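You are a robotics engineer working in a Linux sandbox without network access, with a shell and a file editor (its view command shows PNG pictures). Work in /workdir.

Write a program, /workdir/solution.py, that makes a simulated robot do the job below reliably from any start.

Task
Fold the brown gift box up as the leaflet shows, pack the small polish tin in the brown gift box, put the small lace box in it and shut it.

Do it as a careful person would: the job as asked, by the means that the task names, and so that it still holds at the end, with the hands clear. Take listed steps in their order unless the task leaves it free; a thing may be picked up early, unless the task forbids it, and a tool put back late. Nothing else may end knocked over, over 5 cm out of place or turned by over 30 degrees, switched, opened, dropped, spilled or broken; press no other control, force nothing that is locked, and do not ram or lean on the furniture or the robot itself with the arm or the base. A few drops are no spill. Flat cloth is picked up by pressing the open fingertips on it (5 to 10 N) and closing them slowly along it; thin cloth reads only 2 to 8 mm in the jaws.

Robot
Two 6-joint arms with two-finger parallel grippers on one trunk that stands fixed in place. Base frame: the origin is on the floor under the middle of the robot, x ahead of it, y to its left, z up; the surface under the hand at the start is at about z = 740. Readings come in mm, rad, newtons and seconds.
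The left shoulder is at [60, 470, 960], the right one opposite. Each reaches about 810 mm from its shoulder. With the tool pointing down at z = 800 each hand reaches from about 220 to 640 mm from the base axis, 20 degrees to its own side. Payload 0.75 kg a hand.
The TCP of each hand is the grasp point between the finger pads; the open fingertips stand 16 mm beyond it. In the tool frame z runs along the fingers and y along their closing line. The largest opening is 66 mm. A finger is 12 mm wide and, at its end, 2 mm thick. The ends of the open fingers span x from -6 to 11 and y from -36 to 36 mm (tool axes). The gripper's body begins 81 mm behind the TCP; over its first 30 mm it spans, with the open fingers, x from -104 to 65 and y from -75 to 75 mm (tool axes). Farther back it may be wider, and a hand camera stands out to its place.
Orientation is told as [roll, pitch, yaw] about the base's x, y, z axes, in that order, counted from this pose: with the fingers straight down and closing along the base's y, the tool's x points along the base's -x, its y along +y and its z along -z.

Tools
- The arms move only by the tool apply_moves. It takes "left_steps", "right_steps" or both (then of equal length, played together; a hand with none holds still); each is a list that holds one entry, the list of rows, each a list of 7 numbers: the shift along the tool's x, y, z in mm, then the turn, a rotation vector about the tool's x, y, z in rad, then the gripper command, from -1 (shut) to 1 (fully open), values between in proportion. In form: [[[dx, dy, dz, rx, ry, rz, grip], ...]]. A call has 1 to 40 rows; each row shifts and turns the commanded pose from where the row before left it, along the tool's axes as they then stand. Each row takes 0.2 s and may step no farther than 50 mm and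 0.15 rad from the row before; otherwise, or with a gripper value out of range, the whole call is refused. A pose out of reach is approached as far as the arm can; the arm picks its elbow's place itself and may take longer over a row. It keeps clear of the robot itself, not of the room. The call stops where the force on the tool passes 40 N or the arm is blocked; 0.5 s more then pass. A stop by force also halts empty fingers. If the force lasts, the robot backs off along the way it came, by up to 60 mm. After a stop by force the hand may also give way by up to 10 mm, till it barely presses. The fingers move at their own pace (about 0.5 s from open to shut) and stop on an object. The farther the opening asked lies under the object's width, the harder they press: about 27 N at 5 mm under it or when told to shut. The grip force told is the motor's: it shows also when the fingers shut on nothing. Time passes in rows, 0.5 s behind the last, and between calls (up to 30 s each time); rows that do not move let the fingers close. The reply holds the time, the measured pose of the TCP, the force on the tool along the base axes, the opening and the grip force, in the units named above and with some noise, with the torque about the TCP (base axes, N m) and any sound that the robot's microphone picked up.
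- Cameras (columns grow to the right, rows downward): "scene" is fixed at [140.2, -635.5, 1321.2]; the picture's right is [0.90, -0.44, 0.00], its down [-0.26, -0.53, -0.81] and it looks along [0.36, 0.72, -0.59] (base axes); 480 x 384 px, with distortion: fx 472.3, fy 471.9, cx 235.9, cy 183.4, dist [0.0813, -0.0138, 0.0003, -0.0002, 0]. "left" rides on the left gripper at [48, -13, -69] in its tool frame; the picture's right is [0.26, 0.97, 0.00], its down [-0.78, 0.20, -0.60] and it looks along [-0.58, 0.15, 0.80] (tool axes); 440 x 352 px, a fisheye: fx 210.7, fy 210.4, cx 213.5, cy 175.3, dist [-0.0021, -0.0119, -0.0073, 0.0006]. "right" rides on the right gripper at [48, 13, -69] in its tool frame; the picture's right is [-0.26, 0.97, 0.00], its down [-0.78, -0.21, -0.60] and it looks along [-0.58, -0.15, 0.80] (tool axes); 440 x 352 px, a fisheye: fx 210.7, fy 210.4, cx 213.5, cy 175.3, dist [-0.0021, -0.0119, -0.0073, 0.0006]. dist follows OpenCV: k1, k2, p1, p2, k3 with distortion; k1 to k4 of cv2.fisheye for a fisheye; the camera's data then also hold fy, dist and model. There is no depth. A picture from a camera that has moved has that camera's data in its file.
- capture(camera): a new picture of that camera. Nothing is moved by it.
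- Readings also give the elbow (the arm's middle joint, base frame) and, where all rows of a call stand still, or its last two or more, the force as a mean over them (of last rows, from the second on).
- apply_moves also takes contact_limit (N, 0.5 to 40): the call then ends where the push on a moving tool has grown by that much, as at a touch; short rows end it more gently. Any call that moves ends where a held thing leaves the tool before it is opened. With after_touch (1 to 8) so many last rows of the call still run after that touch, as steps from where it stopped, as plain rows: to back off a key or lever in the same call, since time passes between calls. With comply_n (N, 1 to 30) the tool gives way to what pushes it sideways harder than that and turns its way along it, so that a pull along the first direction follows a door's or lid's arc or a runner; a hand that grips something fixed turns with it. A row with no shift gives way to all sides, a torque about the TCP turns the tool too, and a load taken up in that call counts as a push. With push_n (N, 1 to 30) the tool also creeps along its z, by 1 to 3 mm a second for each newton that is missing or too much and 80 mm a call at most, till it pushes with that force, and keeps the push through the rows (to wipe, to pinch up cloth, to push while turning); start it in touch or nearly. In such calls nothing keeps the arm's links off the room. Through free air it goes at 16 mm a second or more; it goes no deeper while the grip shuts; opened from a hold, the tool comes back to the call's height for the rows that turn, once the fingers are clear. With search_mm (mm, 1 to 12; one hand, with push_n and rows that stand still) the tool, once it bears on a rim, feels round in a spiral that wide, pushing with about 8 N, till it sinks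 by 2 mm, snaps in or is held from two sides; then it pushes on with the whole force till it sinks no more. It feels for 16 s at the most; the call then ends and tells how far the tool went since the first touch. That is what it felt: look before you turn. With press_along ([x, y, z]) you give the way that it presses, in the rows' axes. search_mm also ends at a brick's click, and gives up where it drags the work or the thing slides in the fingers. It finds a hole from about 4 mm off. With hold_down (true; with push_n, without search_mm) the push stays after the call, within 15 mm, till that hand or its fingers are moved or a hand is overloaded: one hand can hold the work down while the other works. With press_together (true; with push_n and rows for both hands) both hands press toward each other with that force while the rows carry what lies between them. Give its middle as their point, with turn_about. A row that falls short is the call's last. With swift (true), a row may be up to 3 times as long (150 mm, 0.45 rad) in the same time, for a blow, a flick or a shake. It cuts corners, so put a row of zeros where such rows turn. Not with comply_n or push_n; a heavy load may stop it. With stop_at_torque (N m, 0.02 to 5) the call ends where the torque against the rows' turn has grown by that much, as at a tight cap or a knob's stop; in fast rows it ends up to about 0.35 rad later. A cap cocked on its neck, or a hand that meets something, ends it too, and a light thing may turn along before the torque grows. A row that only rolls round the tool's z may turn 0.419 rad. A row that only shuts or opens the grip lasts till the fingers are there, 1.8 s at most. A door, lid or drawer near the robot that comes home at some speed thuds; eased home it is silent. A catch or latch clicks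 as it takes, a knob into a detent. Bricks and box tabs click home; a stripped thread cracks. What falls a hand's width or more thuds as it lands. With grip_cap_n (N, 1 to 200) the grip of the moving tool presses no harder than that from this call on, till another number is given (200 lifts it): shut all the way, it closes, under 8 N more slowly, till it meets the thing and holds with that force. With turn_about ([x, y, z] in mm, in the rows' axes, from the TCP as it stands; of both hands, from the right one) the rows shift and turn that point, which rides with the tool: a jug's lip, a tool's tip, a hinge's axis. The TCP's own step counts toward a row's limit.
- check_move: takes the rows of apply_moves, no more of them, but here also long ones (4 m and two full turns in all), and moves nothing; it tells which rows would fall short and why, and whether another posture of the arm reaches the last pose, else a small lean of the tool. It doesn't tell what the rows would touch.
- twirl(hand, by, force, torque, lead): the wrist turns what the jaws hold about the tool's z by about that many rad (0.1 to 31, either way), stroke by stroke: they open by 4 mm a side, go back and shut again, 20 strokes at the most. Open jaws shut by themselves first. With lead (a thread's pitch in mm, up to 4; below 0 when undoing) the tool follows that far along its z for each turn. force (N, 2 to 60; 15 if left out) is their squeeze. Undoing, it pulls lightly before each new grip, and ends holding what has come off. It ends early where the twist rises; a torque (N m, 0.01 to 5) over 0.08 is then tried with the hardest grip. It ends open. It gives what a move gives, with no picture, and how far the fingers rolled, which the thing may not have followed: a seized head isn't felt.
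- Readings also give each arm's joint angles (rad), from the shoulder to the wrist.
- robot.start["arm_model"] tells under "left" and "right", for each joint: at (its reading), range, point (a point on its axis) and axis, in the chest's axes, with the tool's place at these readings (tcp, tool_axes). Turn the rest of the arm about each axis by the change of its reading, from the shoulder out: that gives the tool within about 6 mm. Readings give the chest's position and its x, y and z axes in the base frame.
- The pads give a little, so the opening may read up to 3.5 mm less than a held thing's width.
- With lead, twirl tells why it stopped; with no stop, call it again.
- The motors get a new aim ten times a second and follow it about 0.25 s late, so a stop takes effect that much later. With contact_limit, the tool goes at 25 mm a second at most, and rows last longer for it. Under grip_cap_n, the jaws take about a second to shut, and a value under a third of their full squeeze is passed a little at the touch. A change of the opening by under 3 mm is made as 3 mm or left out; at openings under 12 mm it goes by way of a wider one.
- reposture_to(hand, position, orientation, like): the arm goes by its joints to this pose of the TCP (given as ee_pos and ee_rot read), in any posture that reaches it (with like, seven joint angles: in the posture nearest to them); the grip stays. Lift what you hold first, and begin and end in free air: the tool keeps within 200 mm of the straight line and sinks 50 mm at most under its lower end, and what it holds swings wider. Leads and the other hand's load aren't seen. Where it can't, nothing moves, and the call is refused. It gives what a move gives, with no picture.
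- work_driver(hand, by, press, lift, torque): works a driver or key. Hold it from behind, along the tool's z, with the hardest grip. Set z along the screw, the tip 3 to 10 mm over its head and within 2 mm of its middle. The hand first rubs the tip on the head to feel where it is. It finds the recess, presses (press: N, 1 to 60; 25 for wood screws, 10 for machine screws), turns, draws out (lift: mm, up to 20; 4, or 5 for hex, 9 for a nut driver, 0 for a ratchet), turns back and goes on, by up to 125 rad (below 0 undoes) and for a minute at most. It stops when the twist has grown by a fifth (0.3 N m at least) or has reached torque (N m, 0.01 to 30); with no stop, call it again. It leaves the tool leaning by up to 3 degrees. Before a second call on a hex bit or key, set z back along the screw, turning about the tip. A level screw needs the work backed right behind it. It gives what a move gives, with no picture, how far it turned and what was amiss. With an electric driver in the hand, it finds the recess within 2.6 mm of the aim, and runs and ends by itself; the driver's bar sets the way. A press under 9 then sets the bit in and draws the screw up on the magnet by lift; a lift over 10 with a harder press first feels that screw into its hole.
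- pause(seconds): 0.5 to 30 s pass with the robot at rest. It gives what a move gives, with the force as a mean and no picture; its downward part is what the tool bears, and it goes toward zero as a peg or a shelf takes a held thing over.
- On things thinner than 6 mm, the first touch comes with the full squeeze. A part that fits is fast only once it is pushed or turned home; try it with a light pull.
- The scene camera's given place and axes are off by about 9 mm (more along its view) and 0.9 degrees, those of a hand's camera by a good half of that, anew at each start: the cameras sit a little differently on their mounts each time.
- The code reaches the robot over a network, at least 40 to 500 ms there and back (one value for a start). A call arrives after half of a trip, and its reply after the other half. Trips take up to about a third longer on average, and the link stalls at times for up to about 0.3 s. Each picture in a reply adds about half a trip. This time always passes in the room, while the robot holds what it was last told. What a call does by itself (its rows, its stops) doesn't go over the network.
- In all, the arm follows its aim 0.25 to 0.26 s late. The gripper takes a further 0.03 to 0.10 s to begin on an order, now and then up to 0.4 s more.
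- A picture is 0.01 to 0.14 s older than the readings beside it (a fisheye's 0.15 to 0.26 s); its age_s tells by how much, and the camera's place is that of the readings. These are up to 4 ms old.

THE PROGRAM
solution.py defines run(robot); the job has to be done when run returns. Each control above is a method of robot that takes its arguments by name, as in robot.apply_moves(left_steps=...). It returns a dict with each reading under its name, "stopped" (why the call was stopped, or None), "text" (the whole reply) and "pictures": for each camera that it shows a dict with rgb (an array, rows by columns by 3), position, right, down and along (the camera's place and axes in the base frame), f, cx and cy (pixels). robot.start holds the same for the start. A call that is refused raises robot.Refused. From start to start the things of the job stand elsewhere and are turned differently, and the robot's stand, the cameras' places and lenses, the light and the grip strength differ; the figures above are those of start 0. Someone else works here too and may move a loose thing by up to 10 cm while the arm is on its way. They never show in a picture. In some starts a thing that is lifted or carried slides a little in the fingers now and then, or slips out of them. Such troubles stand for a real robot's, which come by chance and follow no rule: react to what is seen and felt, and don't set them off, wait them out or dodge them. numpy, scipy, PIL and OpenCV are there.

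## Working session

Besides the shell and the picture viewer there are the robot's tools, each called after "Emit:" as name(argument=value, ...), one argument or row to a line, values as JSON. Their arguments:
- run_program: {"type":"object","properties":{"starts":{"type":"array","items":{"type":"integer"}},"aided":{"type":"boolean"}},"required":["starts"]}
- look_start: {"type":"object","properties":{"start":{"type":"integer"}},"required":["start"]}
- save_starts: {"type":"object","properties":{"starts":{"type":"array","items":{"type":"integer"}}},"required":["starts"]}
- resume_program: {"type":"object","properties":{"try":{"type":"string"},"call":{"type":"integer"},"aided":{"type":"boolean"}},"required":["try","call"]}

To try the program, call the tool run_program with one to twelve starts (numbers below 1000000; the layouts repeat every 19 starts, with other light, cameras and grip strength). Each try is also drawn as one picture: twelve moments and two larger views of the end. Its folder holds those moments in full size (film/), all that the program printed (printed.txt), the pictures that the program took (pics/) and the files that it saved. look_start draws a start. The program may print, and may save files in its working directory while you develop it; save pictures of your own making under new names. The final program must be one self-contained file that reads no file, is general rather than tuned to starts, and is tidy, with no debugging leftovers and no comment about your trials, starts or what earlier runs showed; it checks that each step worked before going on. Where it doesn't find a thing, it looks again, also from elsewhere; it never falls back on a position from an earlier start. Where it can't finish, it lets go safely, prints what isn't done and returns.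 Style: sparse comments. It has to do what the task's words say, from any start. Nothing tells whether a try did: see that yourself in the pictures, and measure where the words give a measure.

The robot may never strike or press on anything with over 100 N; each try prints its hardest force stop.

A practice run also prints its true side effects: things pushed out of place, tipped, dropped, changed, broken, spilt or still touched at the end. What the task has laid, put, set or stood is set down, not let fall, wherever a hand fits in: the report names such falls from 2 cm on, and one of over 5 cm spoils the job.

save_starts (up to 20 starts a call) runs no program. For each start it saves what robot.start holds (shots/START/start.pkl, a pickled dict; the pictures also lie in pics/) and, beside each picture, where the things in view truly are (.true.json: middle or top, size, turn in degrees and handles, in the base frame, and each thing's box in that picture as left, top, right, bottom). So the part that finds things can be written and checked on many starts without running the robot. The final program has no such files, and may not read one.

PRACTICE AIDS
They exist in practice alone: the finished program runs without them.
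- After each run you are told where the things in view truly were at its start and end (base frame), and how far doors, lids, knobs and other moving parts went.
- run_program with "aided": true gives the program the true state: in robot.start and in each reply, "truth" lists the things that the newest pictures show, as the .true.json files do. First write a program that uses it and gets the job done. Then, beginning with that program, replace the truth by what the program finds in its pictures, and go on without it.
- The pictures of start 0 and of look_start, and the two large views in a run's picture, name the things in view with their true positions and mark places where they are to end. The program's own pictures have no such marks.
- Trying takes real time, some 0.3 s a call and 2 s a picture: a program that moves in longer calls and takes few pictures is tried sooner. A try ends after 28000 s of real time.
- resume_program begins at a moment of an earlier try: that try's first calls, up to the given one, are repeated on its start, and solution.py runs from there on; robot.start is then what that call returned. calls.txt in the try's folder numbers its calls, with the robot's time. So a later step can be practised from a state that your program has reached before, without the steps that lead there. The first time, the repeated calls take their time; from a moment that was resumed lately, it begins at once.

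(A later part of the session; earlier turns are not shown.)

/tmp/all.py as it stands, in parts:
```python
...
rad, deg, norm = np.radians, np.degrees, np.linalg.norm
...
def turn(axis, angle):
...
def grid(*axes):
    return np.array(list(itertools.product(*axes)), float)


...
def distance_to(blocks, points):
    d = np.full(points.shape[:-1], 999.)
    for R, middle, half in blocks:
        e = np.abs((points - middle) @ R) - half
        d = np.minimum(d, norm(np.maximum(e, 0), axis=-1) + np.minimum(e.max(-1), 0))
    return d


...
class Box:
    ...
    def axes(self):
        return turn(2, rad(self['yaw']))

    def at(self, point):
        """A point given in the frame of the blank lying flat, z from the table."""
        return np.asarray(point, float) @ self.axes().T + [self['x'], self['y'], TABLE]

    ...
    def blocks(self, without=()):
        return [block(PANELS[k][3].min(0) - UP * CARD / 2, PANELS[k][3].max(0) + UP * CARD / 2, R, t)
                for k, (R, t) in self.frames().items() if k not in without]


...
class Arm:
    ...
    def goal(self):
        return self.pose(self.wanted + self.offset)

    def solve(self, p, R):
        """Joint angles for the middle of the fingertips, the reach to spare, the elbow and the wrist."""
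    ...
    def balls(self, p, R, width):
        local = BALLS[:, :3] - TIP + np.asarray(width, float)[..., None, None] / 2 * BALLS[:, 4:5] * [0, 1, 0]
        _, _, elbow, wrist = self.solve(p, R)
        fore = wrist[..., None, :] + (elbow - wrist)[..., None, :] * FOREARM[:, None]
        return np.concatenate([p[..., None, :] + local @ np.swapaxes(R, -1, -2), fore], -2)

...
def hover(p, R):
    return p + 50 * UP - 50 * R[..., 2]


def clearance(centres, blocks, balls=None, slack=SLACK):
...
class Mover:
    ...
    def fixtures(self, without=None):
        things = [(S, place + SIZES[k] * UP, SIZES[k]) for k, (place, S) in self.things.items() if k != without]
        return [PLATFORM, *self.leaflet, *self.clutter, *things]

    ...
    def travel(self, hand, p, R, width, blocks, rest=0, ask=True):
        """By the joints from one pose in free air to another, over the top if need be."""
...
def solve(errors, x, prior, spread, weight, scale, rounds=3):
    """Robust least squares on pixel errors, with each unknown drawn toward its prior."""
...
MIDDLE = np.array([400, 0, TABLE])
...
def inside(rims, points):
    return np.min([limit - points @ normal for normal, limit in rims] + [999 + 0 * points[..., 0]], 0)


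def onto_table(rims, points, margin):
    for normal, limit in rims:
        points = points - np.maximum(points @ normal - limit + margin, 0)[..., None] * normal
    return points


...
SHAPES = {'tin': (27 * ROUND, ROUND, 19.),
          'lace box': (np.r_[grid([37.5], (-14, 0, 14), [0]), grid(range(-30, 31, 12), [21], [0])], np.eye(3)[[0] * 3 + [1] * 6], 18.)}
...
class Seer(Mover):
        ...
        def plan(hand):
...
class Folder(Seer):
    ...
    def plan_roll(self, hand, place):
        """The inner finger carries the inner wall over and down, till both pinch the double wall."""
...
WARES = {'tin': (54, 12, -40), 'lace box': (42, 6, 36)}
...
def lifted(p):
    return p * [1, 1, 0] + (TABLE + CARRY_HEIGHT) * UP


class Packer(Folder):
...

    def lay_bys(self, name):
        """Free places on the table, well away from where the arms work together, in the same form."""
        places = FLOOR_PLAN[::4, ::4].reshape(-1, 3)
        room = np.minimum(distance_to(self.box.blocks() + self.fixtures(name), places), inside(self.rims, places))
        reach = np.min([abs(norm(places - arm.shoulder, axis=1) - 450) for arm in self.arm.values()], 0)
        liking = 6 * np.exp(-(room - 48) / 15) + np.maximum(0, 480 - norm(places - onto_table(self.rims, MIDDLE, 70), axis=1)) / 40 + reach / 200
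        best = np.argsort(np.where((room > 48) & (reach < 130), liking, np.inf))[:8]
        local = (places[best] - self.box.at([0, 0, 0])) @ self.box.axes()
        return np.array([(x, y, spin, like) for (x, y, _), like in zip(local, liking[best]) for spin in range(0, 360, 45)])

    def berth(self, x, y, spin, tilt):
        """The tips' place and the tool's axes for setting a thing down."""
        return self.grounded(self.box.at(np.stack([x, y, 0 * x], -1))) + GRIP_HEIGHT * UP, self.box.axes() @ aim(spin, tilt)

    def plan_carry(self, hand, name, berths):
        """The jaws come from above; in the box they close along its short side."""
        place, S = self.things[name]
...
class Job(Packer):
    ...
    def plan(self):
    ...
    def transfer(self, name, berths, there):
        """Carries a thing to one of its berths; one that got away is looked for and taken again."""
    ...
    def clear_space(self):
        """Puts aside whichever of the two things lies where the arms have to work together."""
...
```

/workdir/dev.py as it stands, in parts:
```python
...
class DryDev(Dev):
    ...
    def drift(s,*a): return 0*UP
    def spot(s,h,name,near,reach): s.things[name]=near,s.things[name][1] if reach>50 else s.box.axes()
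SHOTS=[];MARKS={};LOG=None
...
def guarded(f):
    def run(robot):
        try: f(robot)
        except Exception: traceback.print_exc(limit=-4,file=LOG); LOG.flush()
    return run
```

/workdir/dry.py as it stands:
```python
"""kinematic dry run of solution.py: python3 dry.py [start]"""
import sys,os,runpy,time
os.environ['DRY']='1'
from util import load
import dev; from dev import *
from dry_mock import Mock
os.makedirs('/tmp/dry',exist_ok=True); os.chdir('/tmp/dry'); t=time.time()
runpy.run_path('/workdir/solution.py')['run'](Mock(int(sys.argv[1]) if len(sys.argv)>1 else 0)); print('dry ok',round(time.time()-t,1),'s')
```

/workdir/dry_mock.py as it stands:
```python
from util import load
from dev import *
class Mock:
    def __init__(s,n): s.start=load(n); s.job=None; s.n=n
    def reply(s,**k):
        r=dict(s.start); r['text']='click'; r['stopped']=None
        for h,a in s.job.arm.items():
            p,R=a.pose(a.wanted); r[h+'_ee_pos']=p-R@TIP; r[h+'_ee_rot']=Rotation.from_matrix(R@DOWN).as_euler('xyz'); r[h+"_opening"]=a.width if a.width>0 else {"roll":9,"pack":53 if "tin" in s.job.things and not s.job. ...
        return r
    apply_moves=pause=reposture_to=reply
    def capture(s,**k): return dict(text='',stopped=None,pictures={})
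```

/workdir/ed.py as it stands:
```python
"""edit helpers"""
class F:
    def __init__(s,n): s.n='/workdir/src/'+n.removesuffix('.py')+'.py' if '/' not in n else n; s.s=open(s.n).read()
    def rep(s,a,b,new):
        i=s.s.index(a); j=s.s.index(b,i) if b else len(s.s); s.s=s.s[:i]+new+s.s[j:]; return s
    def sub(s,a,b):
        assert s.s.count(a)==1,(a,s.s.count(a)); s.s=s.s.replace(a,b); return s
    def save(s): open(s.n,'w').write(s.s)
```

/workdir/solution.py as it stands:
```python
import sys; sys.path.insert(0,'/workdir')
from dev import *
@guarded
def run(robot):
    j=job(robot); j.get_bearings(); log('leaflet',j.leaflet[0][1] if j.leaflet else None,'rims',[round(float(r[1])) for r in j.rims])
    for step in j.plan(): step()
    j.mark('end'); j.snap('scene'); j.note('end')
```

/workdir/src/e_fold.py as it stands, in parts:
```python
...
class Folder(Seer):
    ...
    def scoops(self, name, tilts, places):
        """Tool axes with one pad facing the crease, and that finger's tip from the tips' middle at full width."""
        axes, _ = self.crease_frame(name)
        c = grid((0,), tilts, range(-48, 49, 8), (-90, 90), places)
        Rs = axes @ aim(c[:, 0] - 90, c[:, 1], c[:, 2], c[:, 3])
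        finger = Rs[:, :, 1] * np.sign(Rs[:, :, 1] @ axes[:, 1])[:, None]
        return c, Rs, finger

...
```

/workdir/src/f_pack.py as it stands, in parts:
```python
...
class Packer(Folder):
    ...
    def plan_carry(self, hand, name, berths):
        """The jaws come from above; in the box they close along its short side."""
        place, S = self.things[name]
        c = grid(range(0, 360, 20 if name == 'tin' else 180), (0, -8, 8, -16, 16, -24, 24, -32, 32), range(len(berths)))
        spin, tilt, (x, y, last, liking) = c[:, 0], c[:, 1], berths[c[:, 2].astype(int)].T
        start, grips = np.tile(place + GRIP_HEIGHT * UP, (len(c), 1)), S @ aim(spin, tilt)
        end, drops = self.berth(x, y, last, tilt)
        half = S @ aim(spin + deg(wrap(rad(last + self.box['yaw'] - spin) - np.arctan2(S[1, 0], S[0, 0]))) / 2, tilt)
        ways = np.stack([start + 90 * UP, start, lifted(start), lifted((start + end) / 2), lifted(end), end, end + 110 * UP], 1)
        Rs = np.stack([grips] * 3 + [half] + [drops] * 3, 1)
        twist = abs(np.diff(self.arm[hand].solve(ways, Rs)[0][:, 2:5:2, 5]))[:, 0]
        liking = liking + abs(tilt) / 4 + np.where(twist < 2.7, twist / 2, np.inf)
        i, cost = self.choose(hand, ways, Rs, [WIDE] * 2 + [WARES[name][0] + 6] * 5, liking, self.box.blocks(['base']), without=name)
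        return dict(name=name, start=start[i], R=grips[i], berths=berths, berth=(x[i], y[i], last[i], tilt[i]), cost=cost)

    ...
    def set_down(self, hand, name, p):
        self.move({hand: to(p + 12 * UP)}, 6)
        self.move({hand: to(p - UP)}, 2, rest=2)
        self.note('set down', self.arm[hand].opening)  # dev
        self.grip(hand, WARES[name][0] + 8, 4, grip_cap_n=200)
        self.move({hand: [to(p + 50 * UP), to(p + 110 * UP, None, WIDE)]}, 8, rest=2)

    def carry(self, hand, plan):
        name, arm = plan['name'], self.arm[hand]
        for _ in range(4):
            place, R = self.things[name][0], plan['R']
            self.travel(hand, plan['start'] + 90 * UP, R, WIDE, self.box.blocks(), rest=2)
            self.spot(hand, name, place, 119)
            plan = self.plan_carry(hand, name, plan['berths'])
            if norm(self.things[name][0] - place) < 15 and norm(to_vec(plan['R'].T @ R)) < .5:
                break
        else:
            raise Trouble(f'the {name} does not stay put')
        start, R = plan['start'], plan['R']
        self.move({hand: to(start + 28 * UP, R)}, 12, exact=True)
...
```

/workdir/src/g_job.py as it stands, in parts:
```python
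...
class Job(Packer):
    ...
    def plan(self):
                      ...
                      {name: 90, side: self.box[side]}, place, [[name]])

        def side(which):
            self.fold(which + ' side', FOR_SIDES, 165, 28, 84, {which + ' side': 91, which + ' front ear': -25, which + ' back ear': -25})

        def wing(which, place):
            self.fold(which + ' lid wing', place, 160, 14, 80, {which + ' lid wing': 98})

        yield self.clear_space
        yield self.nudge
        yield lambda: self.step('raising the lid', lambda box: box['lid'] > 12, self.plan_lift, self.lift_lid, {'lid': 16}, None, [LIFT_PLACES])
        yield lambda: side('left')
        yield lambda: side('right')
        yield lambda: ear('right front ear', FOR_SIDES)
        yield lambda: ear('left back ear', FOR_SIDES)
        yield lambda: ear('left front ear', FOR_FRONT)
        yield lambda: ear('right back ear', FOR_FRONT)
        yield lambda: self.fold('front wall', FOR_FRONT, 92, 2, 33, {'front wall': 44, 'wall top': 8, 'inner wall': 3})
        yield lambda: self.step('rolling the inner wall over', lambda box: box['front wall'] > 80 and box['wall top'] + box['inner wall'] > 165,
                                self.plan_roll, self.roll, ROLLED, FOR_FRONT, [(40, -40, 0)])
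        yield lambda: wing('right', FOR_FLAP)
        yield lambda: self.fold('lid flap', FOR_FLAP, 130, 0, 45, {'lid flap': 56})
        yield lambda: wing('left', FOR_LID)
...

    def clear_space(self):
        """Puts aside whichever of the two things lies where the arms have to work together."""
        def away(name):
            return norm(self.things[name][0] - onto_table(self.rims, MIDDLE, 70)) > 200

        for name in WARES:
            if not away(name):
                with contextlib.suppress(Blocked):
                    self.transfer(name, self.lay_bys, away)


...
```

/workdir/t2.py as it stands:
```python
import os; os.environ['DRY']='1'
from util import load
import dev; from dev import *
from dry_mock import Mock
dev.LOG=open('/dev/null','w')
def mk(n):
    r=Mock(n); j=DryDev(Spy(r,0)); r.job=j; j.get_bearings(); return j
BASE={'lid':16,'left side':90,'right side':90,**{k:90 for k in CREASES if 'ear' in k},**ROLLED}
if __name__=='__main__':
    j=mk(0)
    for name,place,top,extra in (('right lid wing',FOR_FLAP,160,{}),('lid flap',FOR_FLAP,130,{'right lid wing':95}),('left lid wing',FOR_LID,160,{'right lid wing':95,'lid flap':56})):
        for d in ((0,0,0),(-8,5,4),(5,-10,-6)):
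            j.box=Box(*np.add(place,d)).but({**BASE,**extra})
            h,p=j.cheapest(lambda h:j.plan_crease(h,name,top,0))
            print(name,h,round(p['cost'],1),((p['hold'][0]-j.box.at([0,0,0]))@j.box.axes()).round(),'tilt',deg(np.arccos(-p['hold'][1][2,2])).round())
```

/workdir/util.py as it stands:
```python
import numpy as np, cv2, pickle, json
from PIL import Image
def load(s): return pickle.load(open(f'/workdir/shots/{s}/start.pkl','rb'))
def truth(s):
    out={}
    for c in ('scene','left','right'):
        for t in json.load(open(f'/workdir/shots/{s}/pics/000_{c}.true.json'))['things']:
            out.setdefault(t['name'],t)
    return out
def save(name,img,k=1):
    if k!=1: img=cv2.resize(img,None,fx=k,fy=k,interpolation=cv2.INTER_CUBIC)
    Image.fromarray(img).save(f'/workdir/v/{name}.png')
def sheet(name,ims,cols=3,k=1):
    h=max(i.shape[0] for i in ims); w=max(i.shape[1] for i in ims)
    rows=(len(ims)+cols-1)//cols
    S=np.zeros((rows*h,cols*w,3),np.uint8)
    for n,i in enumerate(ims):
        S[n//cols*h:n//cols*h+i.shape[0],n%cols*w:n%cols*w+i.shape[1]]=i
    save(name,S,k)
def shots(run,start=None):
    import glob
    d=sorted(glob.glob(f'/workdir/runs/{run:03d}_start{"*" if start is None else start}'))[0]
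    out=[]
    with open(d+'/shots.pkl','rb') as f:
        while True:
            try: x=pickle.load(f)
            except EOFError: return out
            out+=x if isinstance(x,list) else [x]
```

View /workdir/v/a.png

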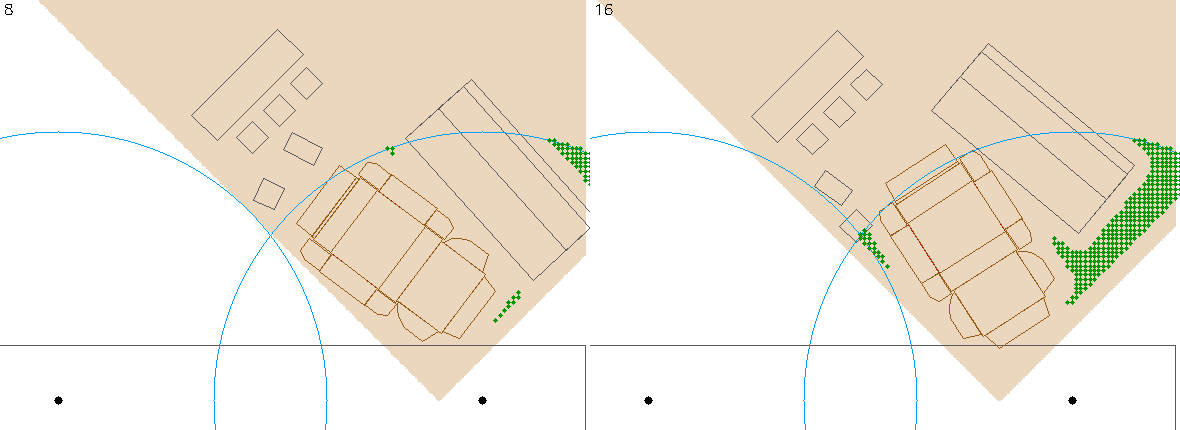

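```bash
cd /workdir && python3 - <<'E'
from ed import F
f=F('f_pack')
f.rep("    def lay_bys(","    def berth(",'''    def lay_bys(self, name):
        """Free places on the table, well away from where the arms work together, in the same form."""
        c = grid(range(-400, 401, 10), range(-400, 521, 10), range(0, 180, 30))
        places = self.box.at(c * [1, 1, 0])
        reach = np.min([norm((places - arm.shoulder)[:, :2], axis=1) for arm in self.arm.values()], 0)
        away = norm(places - onto_table(self.rims, MIDDLE, 70), axis=1)
        c, places, reach, away = (a[(abs(reach - 440) < 250) & (away > 230) & (inside(self.rims, places) > 20)] for a in (c, places, reach, away))
        rim = np.einsum('nij,kj->nki', turn(2, rad(c[:, 2] + self.box['yaw'])), SHAPES[name][0][::2])
        rim = places[:, None] + np.concatenate([rim, -rim], 1)
        room = np.minimum(distance_to(self.box.blocks() + self.fixtures(name), rim), inside(self.rims, rim) + 8).min(1)
        liking = 6 * np.exp(-room / 15) + np.maximum(0, 450 - away) / 40 + np.maximum(0, reach - 450) / 60
        order = [i for i in np.argsort(liking) if room[i] > 8]
        best = np.array(order)[np.sort(np.unique(c[order] // (40, 40, 60), axis=0, return_index=True)[1])[:40]]
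        return np.r_[np.c_[c[best], liking[best]], np.c_[c[best] + (0, 0, 180), liking[best]]]

''')
f.save()
f=F('/workdir/dry_mock.py')
s=f.s; i=s.index('{"roll":9'); k=s.index('\n',i)
f.s=s[:i]+'held()'+s[k:]
f.sub("class Mock:",'''def held():
    f=sys._getframe()
    while f:
        if f.f_code.co_name=='roll': return 9
        if f.f_code.co_name=='carry': return WARES[f.f_locals['name']][0]-1
        f=f.f_back
    return 2
class Mock:''')
f.save()
f=F('/workdir/dev.py')
f.sub("s.things[k][1]" if False else "def spot(s,h,name,near,reach): s.things[name]=near,s.things[name][1] if reach>50 else s.box.axes()","def spot(s,h,name,near,reach): R=s.arm[h].goal()[1]; s.things[name]=near,s.things[name][1] if reach>50 else turn(2,np.arctan2(-R[0,1],R[1,1]))")
f.save()
E
export OMP_NUM_THREADS=1; (time python3 dry.py 8 | cut -c1-150) > /tmp/d8.txt 2>&1 & (time python3 dry.py 16 | cut -c1-150) > /tmp/d16.txt 2>&1; wait; cat /tmp/d8.txt /tmp/d16.txt
```

```text
Still running in the background as job /tmp/bash_jobs.1000/98c49e592578 (pid 11795).
```

```bash
sleep 200; cat /tmp/d8.txt /tmp/d16.txt; ps aux | grep dry.py | head
```

```text
leaflet [ 552. -515.  746.] rims [-308, 225]
== tin lay_bys call 4 t=0 cpu=0
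4 tin right 8.9 [-90. 320. 330. -24.] | 
== lace box lay_bys call 18 t=0 cpu=1
18 lace box right 19.8 [-200. -180.  270.   32.] | 
== nudge call 30 t=0 cpu=2
30 ease 41.0 | 
30 push right {'x': np.float64(490.2178027782458), 'y': np.float64(-143.16373879432484)} 4.6 | 
38 ease 4.6 | 
== raising the lid call 38 t=0 cpu=3
38 raising the lid right 3.4 | 
== folding the left side call 50 t=0 cpu=3
50 search 1 [464. -74. 135.] 4.9 | 
50 shift right [464. -74. 135.] 1.8 | 
57 search 0 None 0.9 | 
57 folding the left side right 2.4 | 
== folding the right side call 79 t=0 cpu=4
79 search 0 None 3.0 | 
79 folding the right side left 1.6 | 
== folding the right front ear call 101 t=0 cpu=9
101 search 0 None 3.0 | 
101 folding the right front ear left 2.3 | 
== folding the left back ear call 114 t=0 cpu=11
114 search 0 None 3.0 | 
114 folding the left back ear right 1.3 | 
== folding the left front ear call 127 t=0 cpu=11
127 search 131 [ 480. -106.   94.] 7.8 | 
127 shift right [ 480. -106.   94.] 0.3 | 
134 search 0 None 0.8 | 
134 folding the left front ear right 2.1 | 
== folding the right back ear call 147 t=0 cpu=18
147 search 1 [476. -61. 191.] 6.7 | 
147 shift right [476. -61. 191.] 0.7 | 
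155 search 0 None 0.8 | 
155 folding the right back ear right 0.9 | 
== folding the front wall call 168 t=0 cpu=19
168 search 0 None 4.1 | 
168 folding the front wall left 1.2 | 
== rolling the inner wall over call 187 t=0 cpu=21
187 search 259 [447. -91. 246.] 10.5 | 
187 shift right [447. -91. 246.] 0.0 | 
194 search 10 None 3.4 | 
194 rolling the inner wall over left 4.9 | 
== folding the right lid wing call 216 t=0 cpu=315
216 search 197 [ 326. -211.  317.] 8.3 | 
216 shift right [ 326. -211.  317.] 0.0 | 
223 search 0 None 0.8 | 
223 folding the right lid wing right 2.2 | 
== folding the lid flap call 241 t=0 cpu=345
241 search 0 None 5.8 | 
241 folding the lid flap left 1.8 | 
== folding the left lid wing call 257 t=0 cpu=346
257 search 0 None 6.5 | 
257 folding the left lid wing left 1.7 | 
== raising the back wall call 275 t=0 cpu=348
275 search 48 [ 319. -266.  330.] 7.6 | 
275 shift right [ 319. -266.  330.] 0.0 | 
282 search 0 None 0.8 | 
282 raising the back wall right 1.8 | 
== tin berths call 301 t=0 cpu=352
301 tin right 1.5 [-40.   3.   0.   0.] | 
== lace box berths call 313 t=0 cpu=352
Traceback (most recent call last):
  File "/workdir/solution.py", line 6, in run
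    for step in j.plan(): step()
                          ~~~~^^
  File "/tmp/all.py", line 1973, in <lambda>
    yield lambda: self.transfer('lace box', self.berths, self.packed)
                  ~~~~~~~~~~~~~^^^^^^^^^^^^^^^^^^^^^^^^^^^^^^^^^^^^^^
  File "/tmp/all.py", line 1994, in transfer
    hand, plan = self.cheapest(self.plan_carry, [name], [berths(name)])
                 ~~~~~~~~~~~~~^^^^^^^^^^^^^^^^^^^^^^^^^^^^^^^^^^^^^^^^^
  File "/tmp/all.py", line 1004, in cheapest
    raise Blocked('neither hand gets there')
dev.Blocked: neither hand gets there
dry ok 356.5 s

real	5m56.875s
user	5m34.480s
sys	0m17.713s
leaflet [ 644. -384.  746.] rims [-258, 179]
== tin lay_bys call 4 t=0 cpu=0
4 tin right 4.2 [-200.  240.   90.   -8.] | 
== lace box lay_bys call 18 t=0 cpu=1
== nudge call 18 t=0 cpu=1
18 ease 39.8 | 
18 push right {'x': np.float64(471.1601170383627), 'y': np.float64(-196.6608289495492)} 10.7 | 
26 ease 10.7 | 
== raising the lid call 26 t=0 cpu=3
26 raising the lid right 7.9 | 
== folding the left side call 38 t=0 cpu=3
38 search 40 [ 390. -101.  235.] 8.6 | 
38 shift right [ 449. -171.  153.] 3.3 | 
45 search 1 [ 390. -101.  235.] 3.2 | 
45 shift right [ 397. -141.  191.] 2.7 | 
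52 search 5 [ 380. -101.  229.] 3.4 | 
52 shift right [ 389. -121.  210.] 6.8 | 
59 search 59 [ 370. -101.  211.] 8.0 | 
59 shift right [ 370. -101.  211.] 6.8 | 
66 search 35 [370. -96. 223.] 4.4 | 
66 shift right [370. -99. 217.] 5.5 | 
73 folding the left side left 5.1 | 
== folding the right side call 95 t=0 cpu=127
95 search 4 [ 423. -145.  147.] 7.4 | 
95 shift right [ 423. -145.  147.] 0.4 | 
102 search 0 None 0.8 | 
102 folding the right side left 1.5 | 
== folding the right front ear call 124 t=0 cpu=138
124 search 5 [ 405. -129.  151.] 6.4 | 
124 shift right [ 405. -129.  151.] 0.0 | 
132 search 0 None 0.9 | 
132 folding the right front ear left 2.4 | 
== folding the left back ear call 145 t=0 cpu=143
145 search 0 None 4.7 | 
145 folding the left back ear right 1.0 | 
== folding the left front ear call 158 t=0 cpu=143
158 search 4 [426. -41. 215.] 5.6 | 
158 shift right [426. -41. 215.] 0.0 | 
166 search 0 None 0.8 | 
166 folding the left front ear left 2.1 | 
== folding the right back ear call 179 t=0 cpu=144
179 search 6 [406. -61. 191.] 5.4 | 
179 shift right [406. -61. 191.] 0.0 | 
186 search 0 None 0.8 | 
186 folding the right back ear right 0.9 | 
== folding the front wall call 199 t=0 cpu=148
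199 search 0 None 3.6 | 
199 folding the front wall left 1.3 | 
== rolling the inner wall over call 218 t=0 cpu=152
218 search 110 [426. -41. 229.] 8.2 | 
218 shift right [426. -41. 229.] 0.0 | 
225 search 1 None 2.9 | 
225 rolling the inner wall over left 4.4 | 
== folding the right lid wing call 247 t=0 cpu=630
247 search 106 [ 346. -120.  301.] 8.2 | 
247 shift right [ 346. -120.  301.] 0.0 | 
255 search 0 None 0.8 | 
255 folding the right lid wing right 2.1 | 
== folding the lid flap call 273 t=0 cpu=651
273 search 12 [ 353. -114.  318.] 7.5 | 
273 shift right [ 353. -114.  318.] 0.0 | 
280 search 0 None 0.8 | 
280 folding the lid flap left 2.0 | 
== folding the left lid wing call 296 t=0 cpu=656
296 search 0 None 6.5 | 
296 folding the left lid wing left 2.0 | 
== raising the back wall call 314 t=0 cpu=657
314 search 88 [ 370. -192.  356.] 7.8 | 
314 shift right [ 370. -192.  356.] 0.0 | 
321 search 0 None 0.8 | 
321 raising the back wall right 1.3 | 
== tin berths call 340 t=0 cpu=669
340 tin right 1.4 [-40.   3.   0.   0.] | 
== lace box berths call 353 t=0 cpu=669
Traceback (most recent call last):
  File "/workdir/solution.py", line 6, in run
    for step in j.plan(): step()
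                          ~~~~^^
  File "/tmp/all.py", line 1973, in <lambda>
    yield lambda: self.transfer('lace box', self.berths, self.packed)
                  ~~~~~~~~~~~~~^^^^^^^^^^^^^^^^^^^^^^^^^^^^^^^^^^^^^^
  File "/tmp/all.py", line 1994, in transfer
    hand, plan = self.cheapest(self.plan_carry, [name], [berths(name)])
                 ~~~~~~~~~~~~~^^^^^^^^^^^^^^^^^^^^^^^^^^^^^^^^^^^^^^^^^
  File "/tmp/all.py", line 1004, in cheapest
    raise Blocked('neither hand gets there')
dev.Blocked: neither hand gets there
dry ok 674.9 s

real	11m15.397s
user	10m40.080s
sys	0m29.304s
agent    11828  0.0  0.0   4320  2640 ?        S    01:48   0:00 grep dry.py
```

```bash
cd /workdir && python3 - <<'E'
from ed import F
f=F('f_pack')
f.sub("(0, -8, 8, -16, 16, -24, 24, -32, 32)","range(-48, 49, 8)")
f.sub("ways = np.stack([start + 90 * UP, start,","ways = np.stack([hover(start, grips), start,")
f.sub("lifted(end), end, end + 110 * UP], 1)","lifted(end), end, hover(end, drops)], 1)")
f.sub("self.travel(hand, plan['start'] + 90 * UP, R,","self.travel(hand, hover(plan['start'], R), R,")
f.sub("to(p + 110 * UP, None, WIDE)]","to(hover(p, self.arm[hand].goal()[1]) + 10 * UP, None, WIDE)]")
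f.sub("lifted(end), end, hover(end, drops)], 1)","lifted(end), end, hover(end, drops) + 10 * UP], 1)")
f.save()
f=F('g_job')
f.rep("    def clear_space(","\n\ndef run(",'''    def clear_space(self):
        """Puts aside a thing that lies where the arms work together, or at the very end of their reach."""
        for name in WARES:
            place = self.things[name][0]
            reach = min(norm((place - arm.shoulder)[:2]) for arm in self.arm.values())
            if norm(place - onto_table(self.rims, MIDDLE, 70)) < 200 or reach > 620:
                with contextlib.suppress(Blocked):
                    self.transfer(name, self.lay_bys, lambda name: norm(self.things[name][0] - place) > 110)
''')
f.sub("        yield lambda: ear('right front ear', FOR_SIDES)\n","        yield self.clear_space\n        yield lambda: ear('right front ear', FOR_SIDES)\n")
f.save()
E
cat > t_roll.py <<'E'
from t2 import *
S={**BASE,'front wall':44,'wall top':8,'inner wall':3}
def spy(j):
    old=j.choose; out=[]
    def choose(hand,ways,Rs,width,liking,blocks,balls=None,**k):
        i,c=old(hand,ways,Rs,width,liking,blocks,balls,**k); R=Rs[i] if Rs.ndim==4 else Rs[i][None]; a=j.arm[hand]; w=np.broadcast_to(width,ways.shape[:2])[i]
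        sp=a.solve(ways[i],R)[1]; room=clearance(a.balls(ways[i],R,w),blocks+j.fixtures(),balls)
        out.append(f"{sys._getframe(1).f_code.co_name[5:]}[{hand[0]} like {np.broadcast_to(liking,len(ways))[i]:.1f} spare {sp.min():.0f}@{sp.argmin()} room {room.min():.0f} tilt {deg(np.arccos(-R[-1][2,2])):.0f} at {((ways[i][-1 if len(sp)>3 else 0]-j.box.at([0,0,0]))@j.box.axes()).round()[:2]}]"); return i,c
    j.choose=choose; return out
if __name__=='__main__':
  for n,poses in ((0,[FOR_FRONT]),(8,[(447,-91,246),(466,-66,255),(500,-30,285),(430,-100,315)]),(16,[(426,-41,229),(420,-45,215),(433,-33,245)])):
    j=mk(n); j.things={}; out=spy(j)
    for p in poses:
        j.box=Box(*p).but(S); print(n,p)
        for h in HANDS:
            for place in (40,-40,0):
                out.clear(); t=time.time()
                try: c=j.plan_roll(h,place)['cost']; print('   ',place,round(c,1),*out)
                except Blocked: pass
E
python3 t_roll.py
```

```text
0 (420, 20, 197)
    -40 2.9 roll[l like 0.0 spare 41@1 room 25 tilt 2 at [-40. -60.]] press[r like 0.8 spare 83@0 room 10 tilt 35 at [-0. 40.]] seat[r like 0.8 spare 61@1 room 21 tilt 30 at [ 50. -61.]]
    0 4.6 roll[l like 1.0 spare 57@18 room 34 tilt 8 at [  0. -60.]] press[r like 0.6 spare 83@0 room 9 tilt 35 at [-0. 40.]] seat[r like 0.5 spare 51@1 room 9 tilt 20 at [ 72. -61.]]
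8 (447, -91, 246)
    40 9.9 roll[l like 1.4 spare 1@18 room 11 tilt 48 at [ 40. -59.]] press[r like 0.5 spare 44@2 room 5 tilt 25 at [24. 10.]] seat[r like 1.2 spare 46@0 room 10 tilt 20 at [ 72. -61.]]
    -40 7.3 roll[l like 1.2 spare 9@18 room 14 tilt 16 at [-40. -59.]] press[r like 0.4 spare 75@2 room 7 tilt 15 at [-0. 25.]] seat[r like 1.2 spare 46@0 room 10 tilt 20 at [ 72. -61.]]
    0 4.9 roll[l like 2.0 spare 22@0 room 13 tilt 40 at [ -0. -59.]] press[r like 0.2 spare 51@2 room 10 tilt 15 at [-0. 25.]] seat[r like 0.3 spare 134@0 room 19 tilt 10 at [ 50. -61.]]
8 (466, -66, 255)
    40 7.8 roll[l like 2.4 spare 25@18 room 11 tilt 48 at [ 40. -59.]] press[r like 0.5 spare 53@2 room 7 tilt 25 at [24. 10.]] seat[r like 1.0 spare 30@0 room 11 tilt 38 at [ 62. -61.]]
    -40 4.1 roll[l like 0.0 spare 12@18 room 18 tilt 8 at [-40. -60.]] press[r like 0.5 spare 47@1 room 6 tilt 15 at [-0. 40.]] seat[r like 0.3 spare 130@2 room 17 tilt 10 at [ 62. -61.]]
    0 6.9 roll[l like 1.2 spare 6@18 room 14 tilt 16 at [ -0. -59.]] press[r like 1.0 spare 54@2 room 7 tilt 25 at [25. 10.]] seat[r like 0.5 spare 86@0 room 16 tilt 20 at [ 62. -61.]]
8 (500, -30, 285)
8 (430, -100, 315)
    40 4.7 roll[r like 0.2 spare 40@1 room 11 tilt 16 at [ 40. -59.]] press[l like 0.6 spare 17@1 room 8 tilt 25 at [ 0. 25.]] seat[l like 0.8 spare 51@1 room 21 tilt 30 at [-50. -61.]]
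    0 5.3 roll[r like 1.4 spare 74@1 room 21 tilt 24 at [ -0. -59.]] press[l like 0.8 spare 26@1 room 6 tilt 25 at [-25.  10.]] seat[l like 0.8 spare 51@1 room 21 tilt 30 at [-50. -61.]]
16 (426, -41, 229)
    -40 4.4 roll[l like 0.0 spare 25@18 room 32 tilt 8 at [-40. -60.]] press[r like 0.7 spare 55@2 room 7 tilt 35 at [-0. 25.]] seat[r like 1.2 spare 69@0 room 15 tilt 20 at [ 62. -61.]]
    0 4.5 roll[l like 1.6 spare 40@18 room 17 tilt 32 at [ -0. -59.]] press[r like 0.4 spare 55@2 room 8 tilt 25 at [-0. 25.]] seat[r like 0.2 spare 118@2 room 16 tilt 10 at [ 62. -61.]]
16 (420, -45, 215)
16 (433, -33, 245)
    40 9.7 roll[l like 2.0 spare 45@0 room 9 tilt 40 at [ 40. -59.]] press[r like 0.6 spare 26@2 room 4 tilt 25 at [ 0. 40.]] seat[r like 2.0 spare 44@0 room 8 tilt 31 at [ 72. -61.]]
    -40 6.9 roll[l like 1.0 spare 33@1 room 17 tilt 8 at [-40. -60.]] press[r like 0.6 spare 62@0 room 6 tilt 35 at [-24.  25.]] seat[r like 2.0 spare 44@0 room 9 tilt 31 at [ 72. -61.]]
    0 4.7 roll[l like 2.0 spare 41@0 room 13 tilt 40 at [ -0. -59.]] press[r like 0.5 spare 43@2 room 11 tilt 25 at [ 0. 10.]] seat[r like 0.3 spare 111@2 room 19 tilt 10 at [ 50. -61.]]
```

```bash
cd /workdir && python3 - <<'E'
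from ed import F
f=F('e_fold')
f.sub("(c[:, 1] / 40) ** 2 + (c[:, 3] == 0)","(c[:, 1] / 28) ** 2")
f.sub("spots = [(x, y) for x in (place * .6, 0, -25, 25) for y in (25, 40, 10)]","spots = [(x, y) for x in (place * .6, 0, -place * .6) for y in (25, 40, 10)] + [(0, 54)]")
f.save()
f=F('g_job')
f.sub("[(40, -40, 0)]","[(40, -40)]")
f.save()
E
export OMP_NUM_THREADS=1; (time python3 dry.py 8 | cut -c1-150) > /tmp/d8.txt 2>&1 & (time python3 dry.py 16 | cut -c1-150) > /tmp/d16.txt 2>&1; wait; grep -v "search 0\|^==" /tmp/d8.txt | tr -d '|' | paste -sd';'; echo;  grep -v "search 0\|^==" /tmp/d16.txt | tr -d '|' | paste -sd';'
```

```text
leaflet [ 552. -515.  746.] rims [-308, 225];4 tin right 8.8 [-90. 320. 330. -24.]  ;18 lace box right 19.8 [-200. -180.  270.   32.]  ;30 ease 41.0  ;30 push right {'x': np.float64(490.2178027782458), 'y': np.float64(-143.16373879432484)} 4.6  ;38 ease 4.6  ;38 raising the lid right 3.4  ;50 search 1 [464. -74. 135.] 4.9  ;50 shift right [464. -74. 135.] 1.8  ;57 folding the left side right 2.4  ;79 folding the right side left 1.6  ;101 lace box right 11.4 [-120.  410.    0.   32.]  ;114 folding the right front ear left 2.3  ;127 folding the left back ear right 1.3  ;140 search 82 [482. -98.  94.] 7.8  ;140 shift right [482. -98.  94.] 0.3  ;147 folding the left front ear right 2.3  ;160 search 1 [486. -51. 191.] 6.6  ;160 shift right [486. -51. 191.] 0.8  ;168 folding the right back ear right 0.9  ;181 folding the front wall left 1.2  ;200 search 301 [ 405. -133.  328.] 11.7  ;200 shift right [ 405. -133.  328.] 0.0  ;208 search 9 None 3.6  ;208 rolling the inner wall over right 5.1  ;231 search 78 [ 323. -214.  320.] 7.8  ;231 shift right [ 323. -214.  320.] 0.0  ;238 folding the right lid wing right 2.2  ;256 folding the lid flap left 1.7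  ;272 folding the left lid wing left 1.1  ;290 search 29 [ 309. -260.  332.] 7.5  ;290 shift right [ 309. -260.  332.] 0.0  ;297 raising the back wall right 1.6  ;316 tin right 1.5 [-40.   3.   0.   0.]  ;329 lace box right 2.7 [36.  3.  0.  0.]  ;341 search 205 [ 426. -112.  335.] 8.2  ;341 shift right [ 426. -112.  335.] 0.0  ;348 shutting the box left 2.4  ;369 end  ;dry ok 219.8 s;;real	3m40.408s;user	3m33.954s;sys	0m1.268s

leaflet [ 644. -384.  746.] rims [-258, 179];4 tin right 3.8 [-200.  240.   90.   -8.]  ;18 lace box right 12.6 [-370.  200.  330.   40.]  ;33 ease 39.8  ;33 push right {'x': np.float64(471.1601170383627), 'y': np.float64(-196.6608289495492)} 10.7  ;41 ease 10.7  ;41 raising the lid right 7.9  ;53 search 1 [436. -31. 135.] 3.5  ;53 shift right [436. -31. 135.] 2.8  ;60 folding the left side right 1.9  ;83 folding the right side left 1.6  ;105 folding the right front ear left 1.2  ;118 folding the left back ear right 1.1  ;131 search 32 [446. -21. 215.] 5.3  ;131 shift right [446. -21. 215.] 0.4  ;138 folding the left front ear left 2.2  ;151 search 4 [441. -26. 195.] 4.2  ;151 shift right [441. -26. 195.] 0.0  ;158 folding the right back ear right 0.9  ;171 folding the front wall left 1.3  ;190 search 223 [427. -39. 229.] 8.1  ;190 shift right [427. -39. 229.] 0.0  ;197 search 1 None 3.0  ;197 rolling the inner wall over left 4.5  ;219 search 67 [498.  32. 171.] 7.6  ;219 shift right [498.  32. 171.] 0.6  ;226 folding the right lid wing left 2.6  ;244 search 93 [499.  32. 142.] 7.6  ;244 shift left [499.  32. 142.] 0.1  ;251 folding the lid flap right 2.2  ;267 folding the left lid wing right 2.2  ;285 raising the back wall left 2.8  ;Traceback (most recent call last):;  File "/workdir/solution.py", line 6, in run;    for step in j.plan(): step();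                          ~~~~^^;  File "/tmp/all.py", line 1973, in <lambda>;    yield lambda: self.transfer('tin', self.berths, self.packed);                  ~~~~~~~~~~~~~^^^^^^^^^^^^^^^^^^^^^^^^^^^^^^^^^;  File "/tmp/all.py", line 1995, in transfer;    hand, plan = self.cheapest(self.plan_carry, [name], [berths(name)]);                 ~~~~~~~~~~~~~^^^^^^^^^^^^^^^^^^^^^^^^^^^^^^^^^^^^^^^^^;  File "/tmp/all.py", line 1004, in cheapest;    raise Blocked('neither hand gets there');dev.Blocked: neither hand gets there;dry ok 559.4 s;;real	9m19.985s;user	9m9.963s;sys	0m2.557s
```

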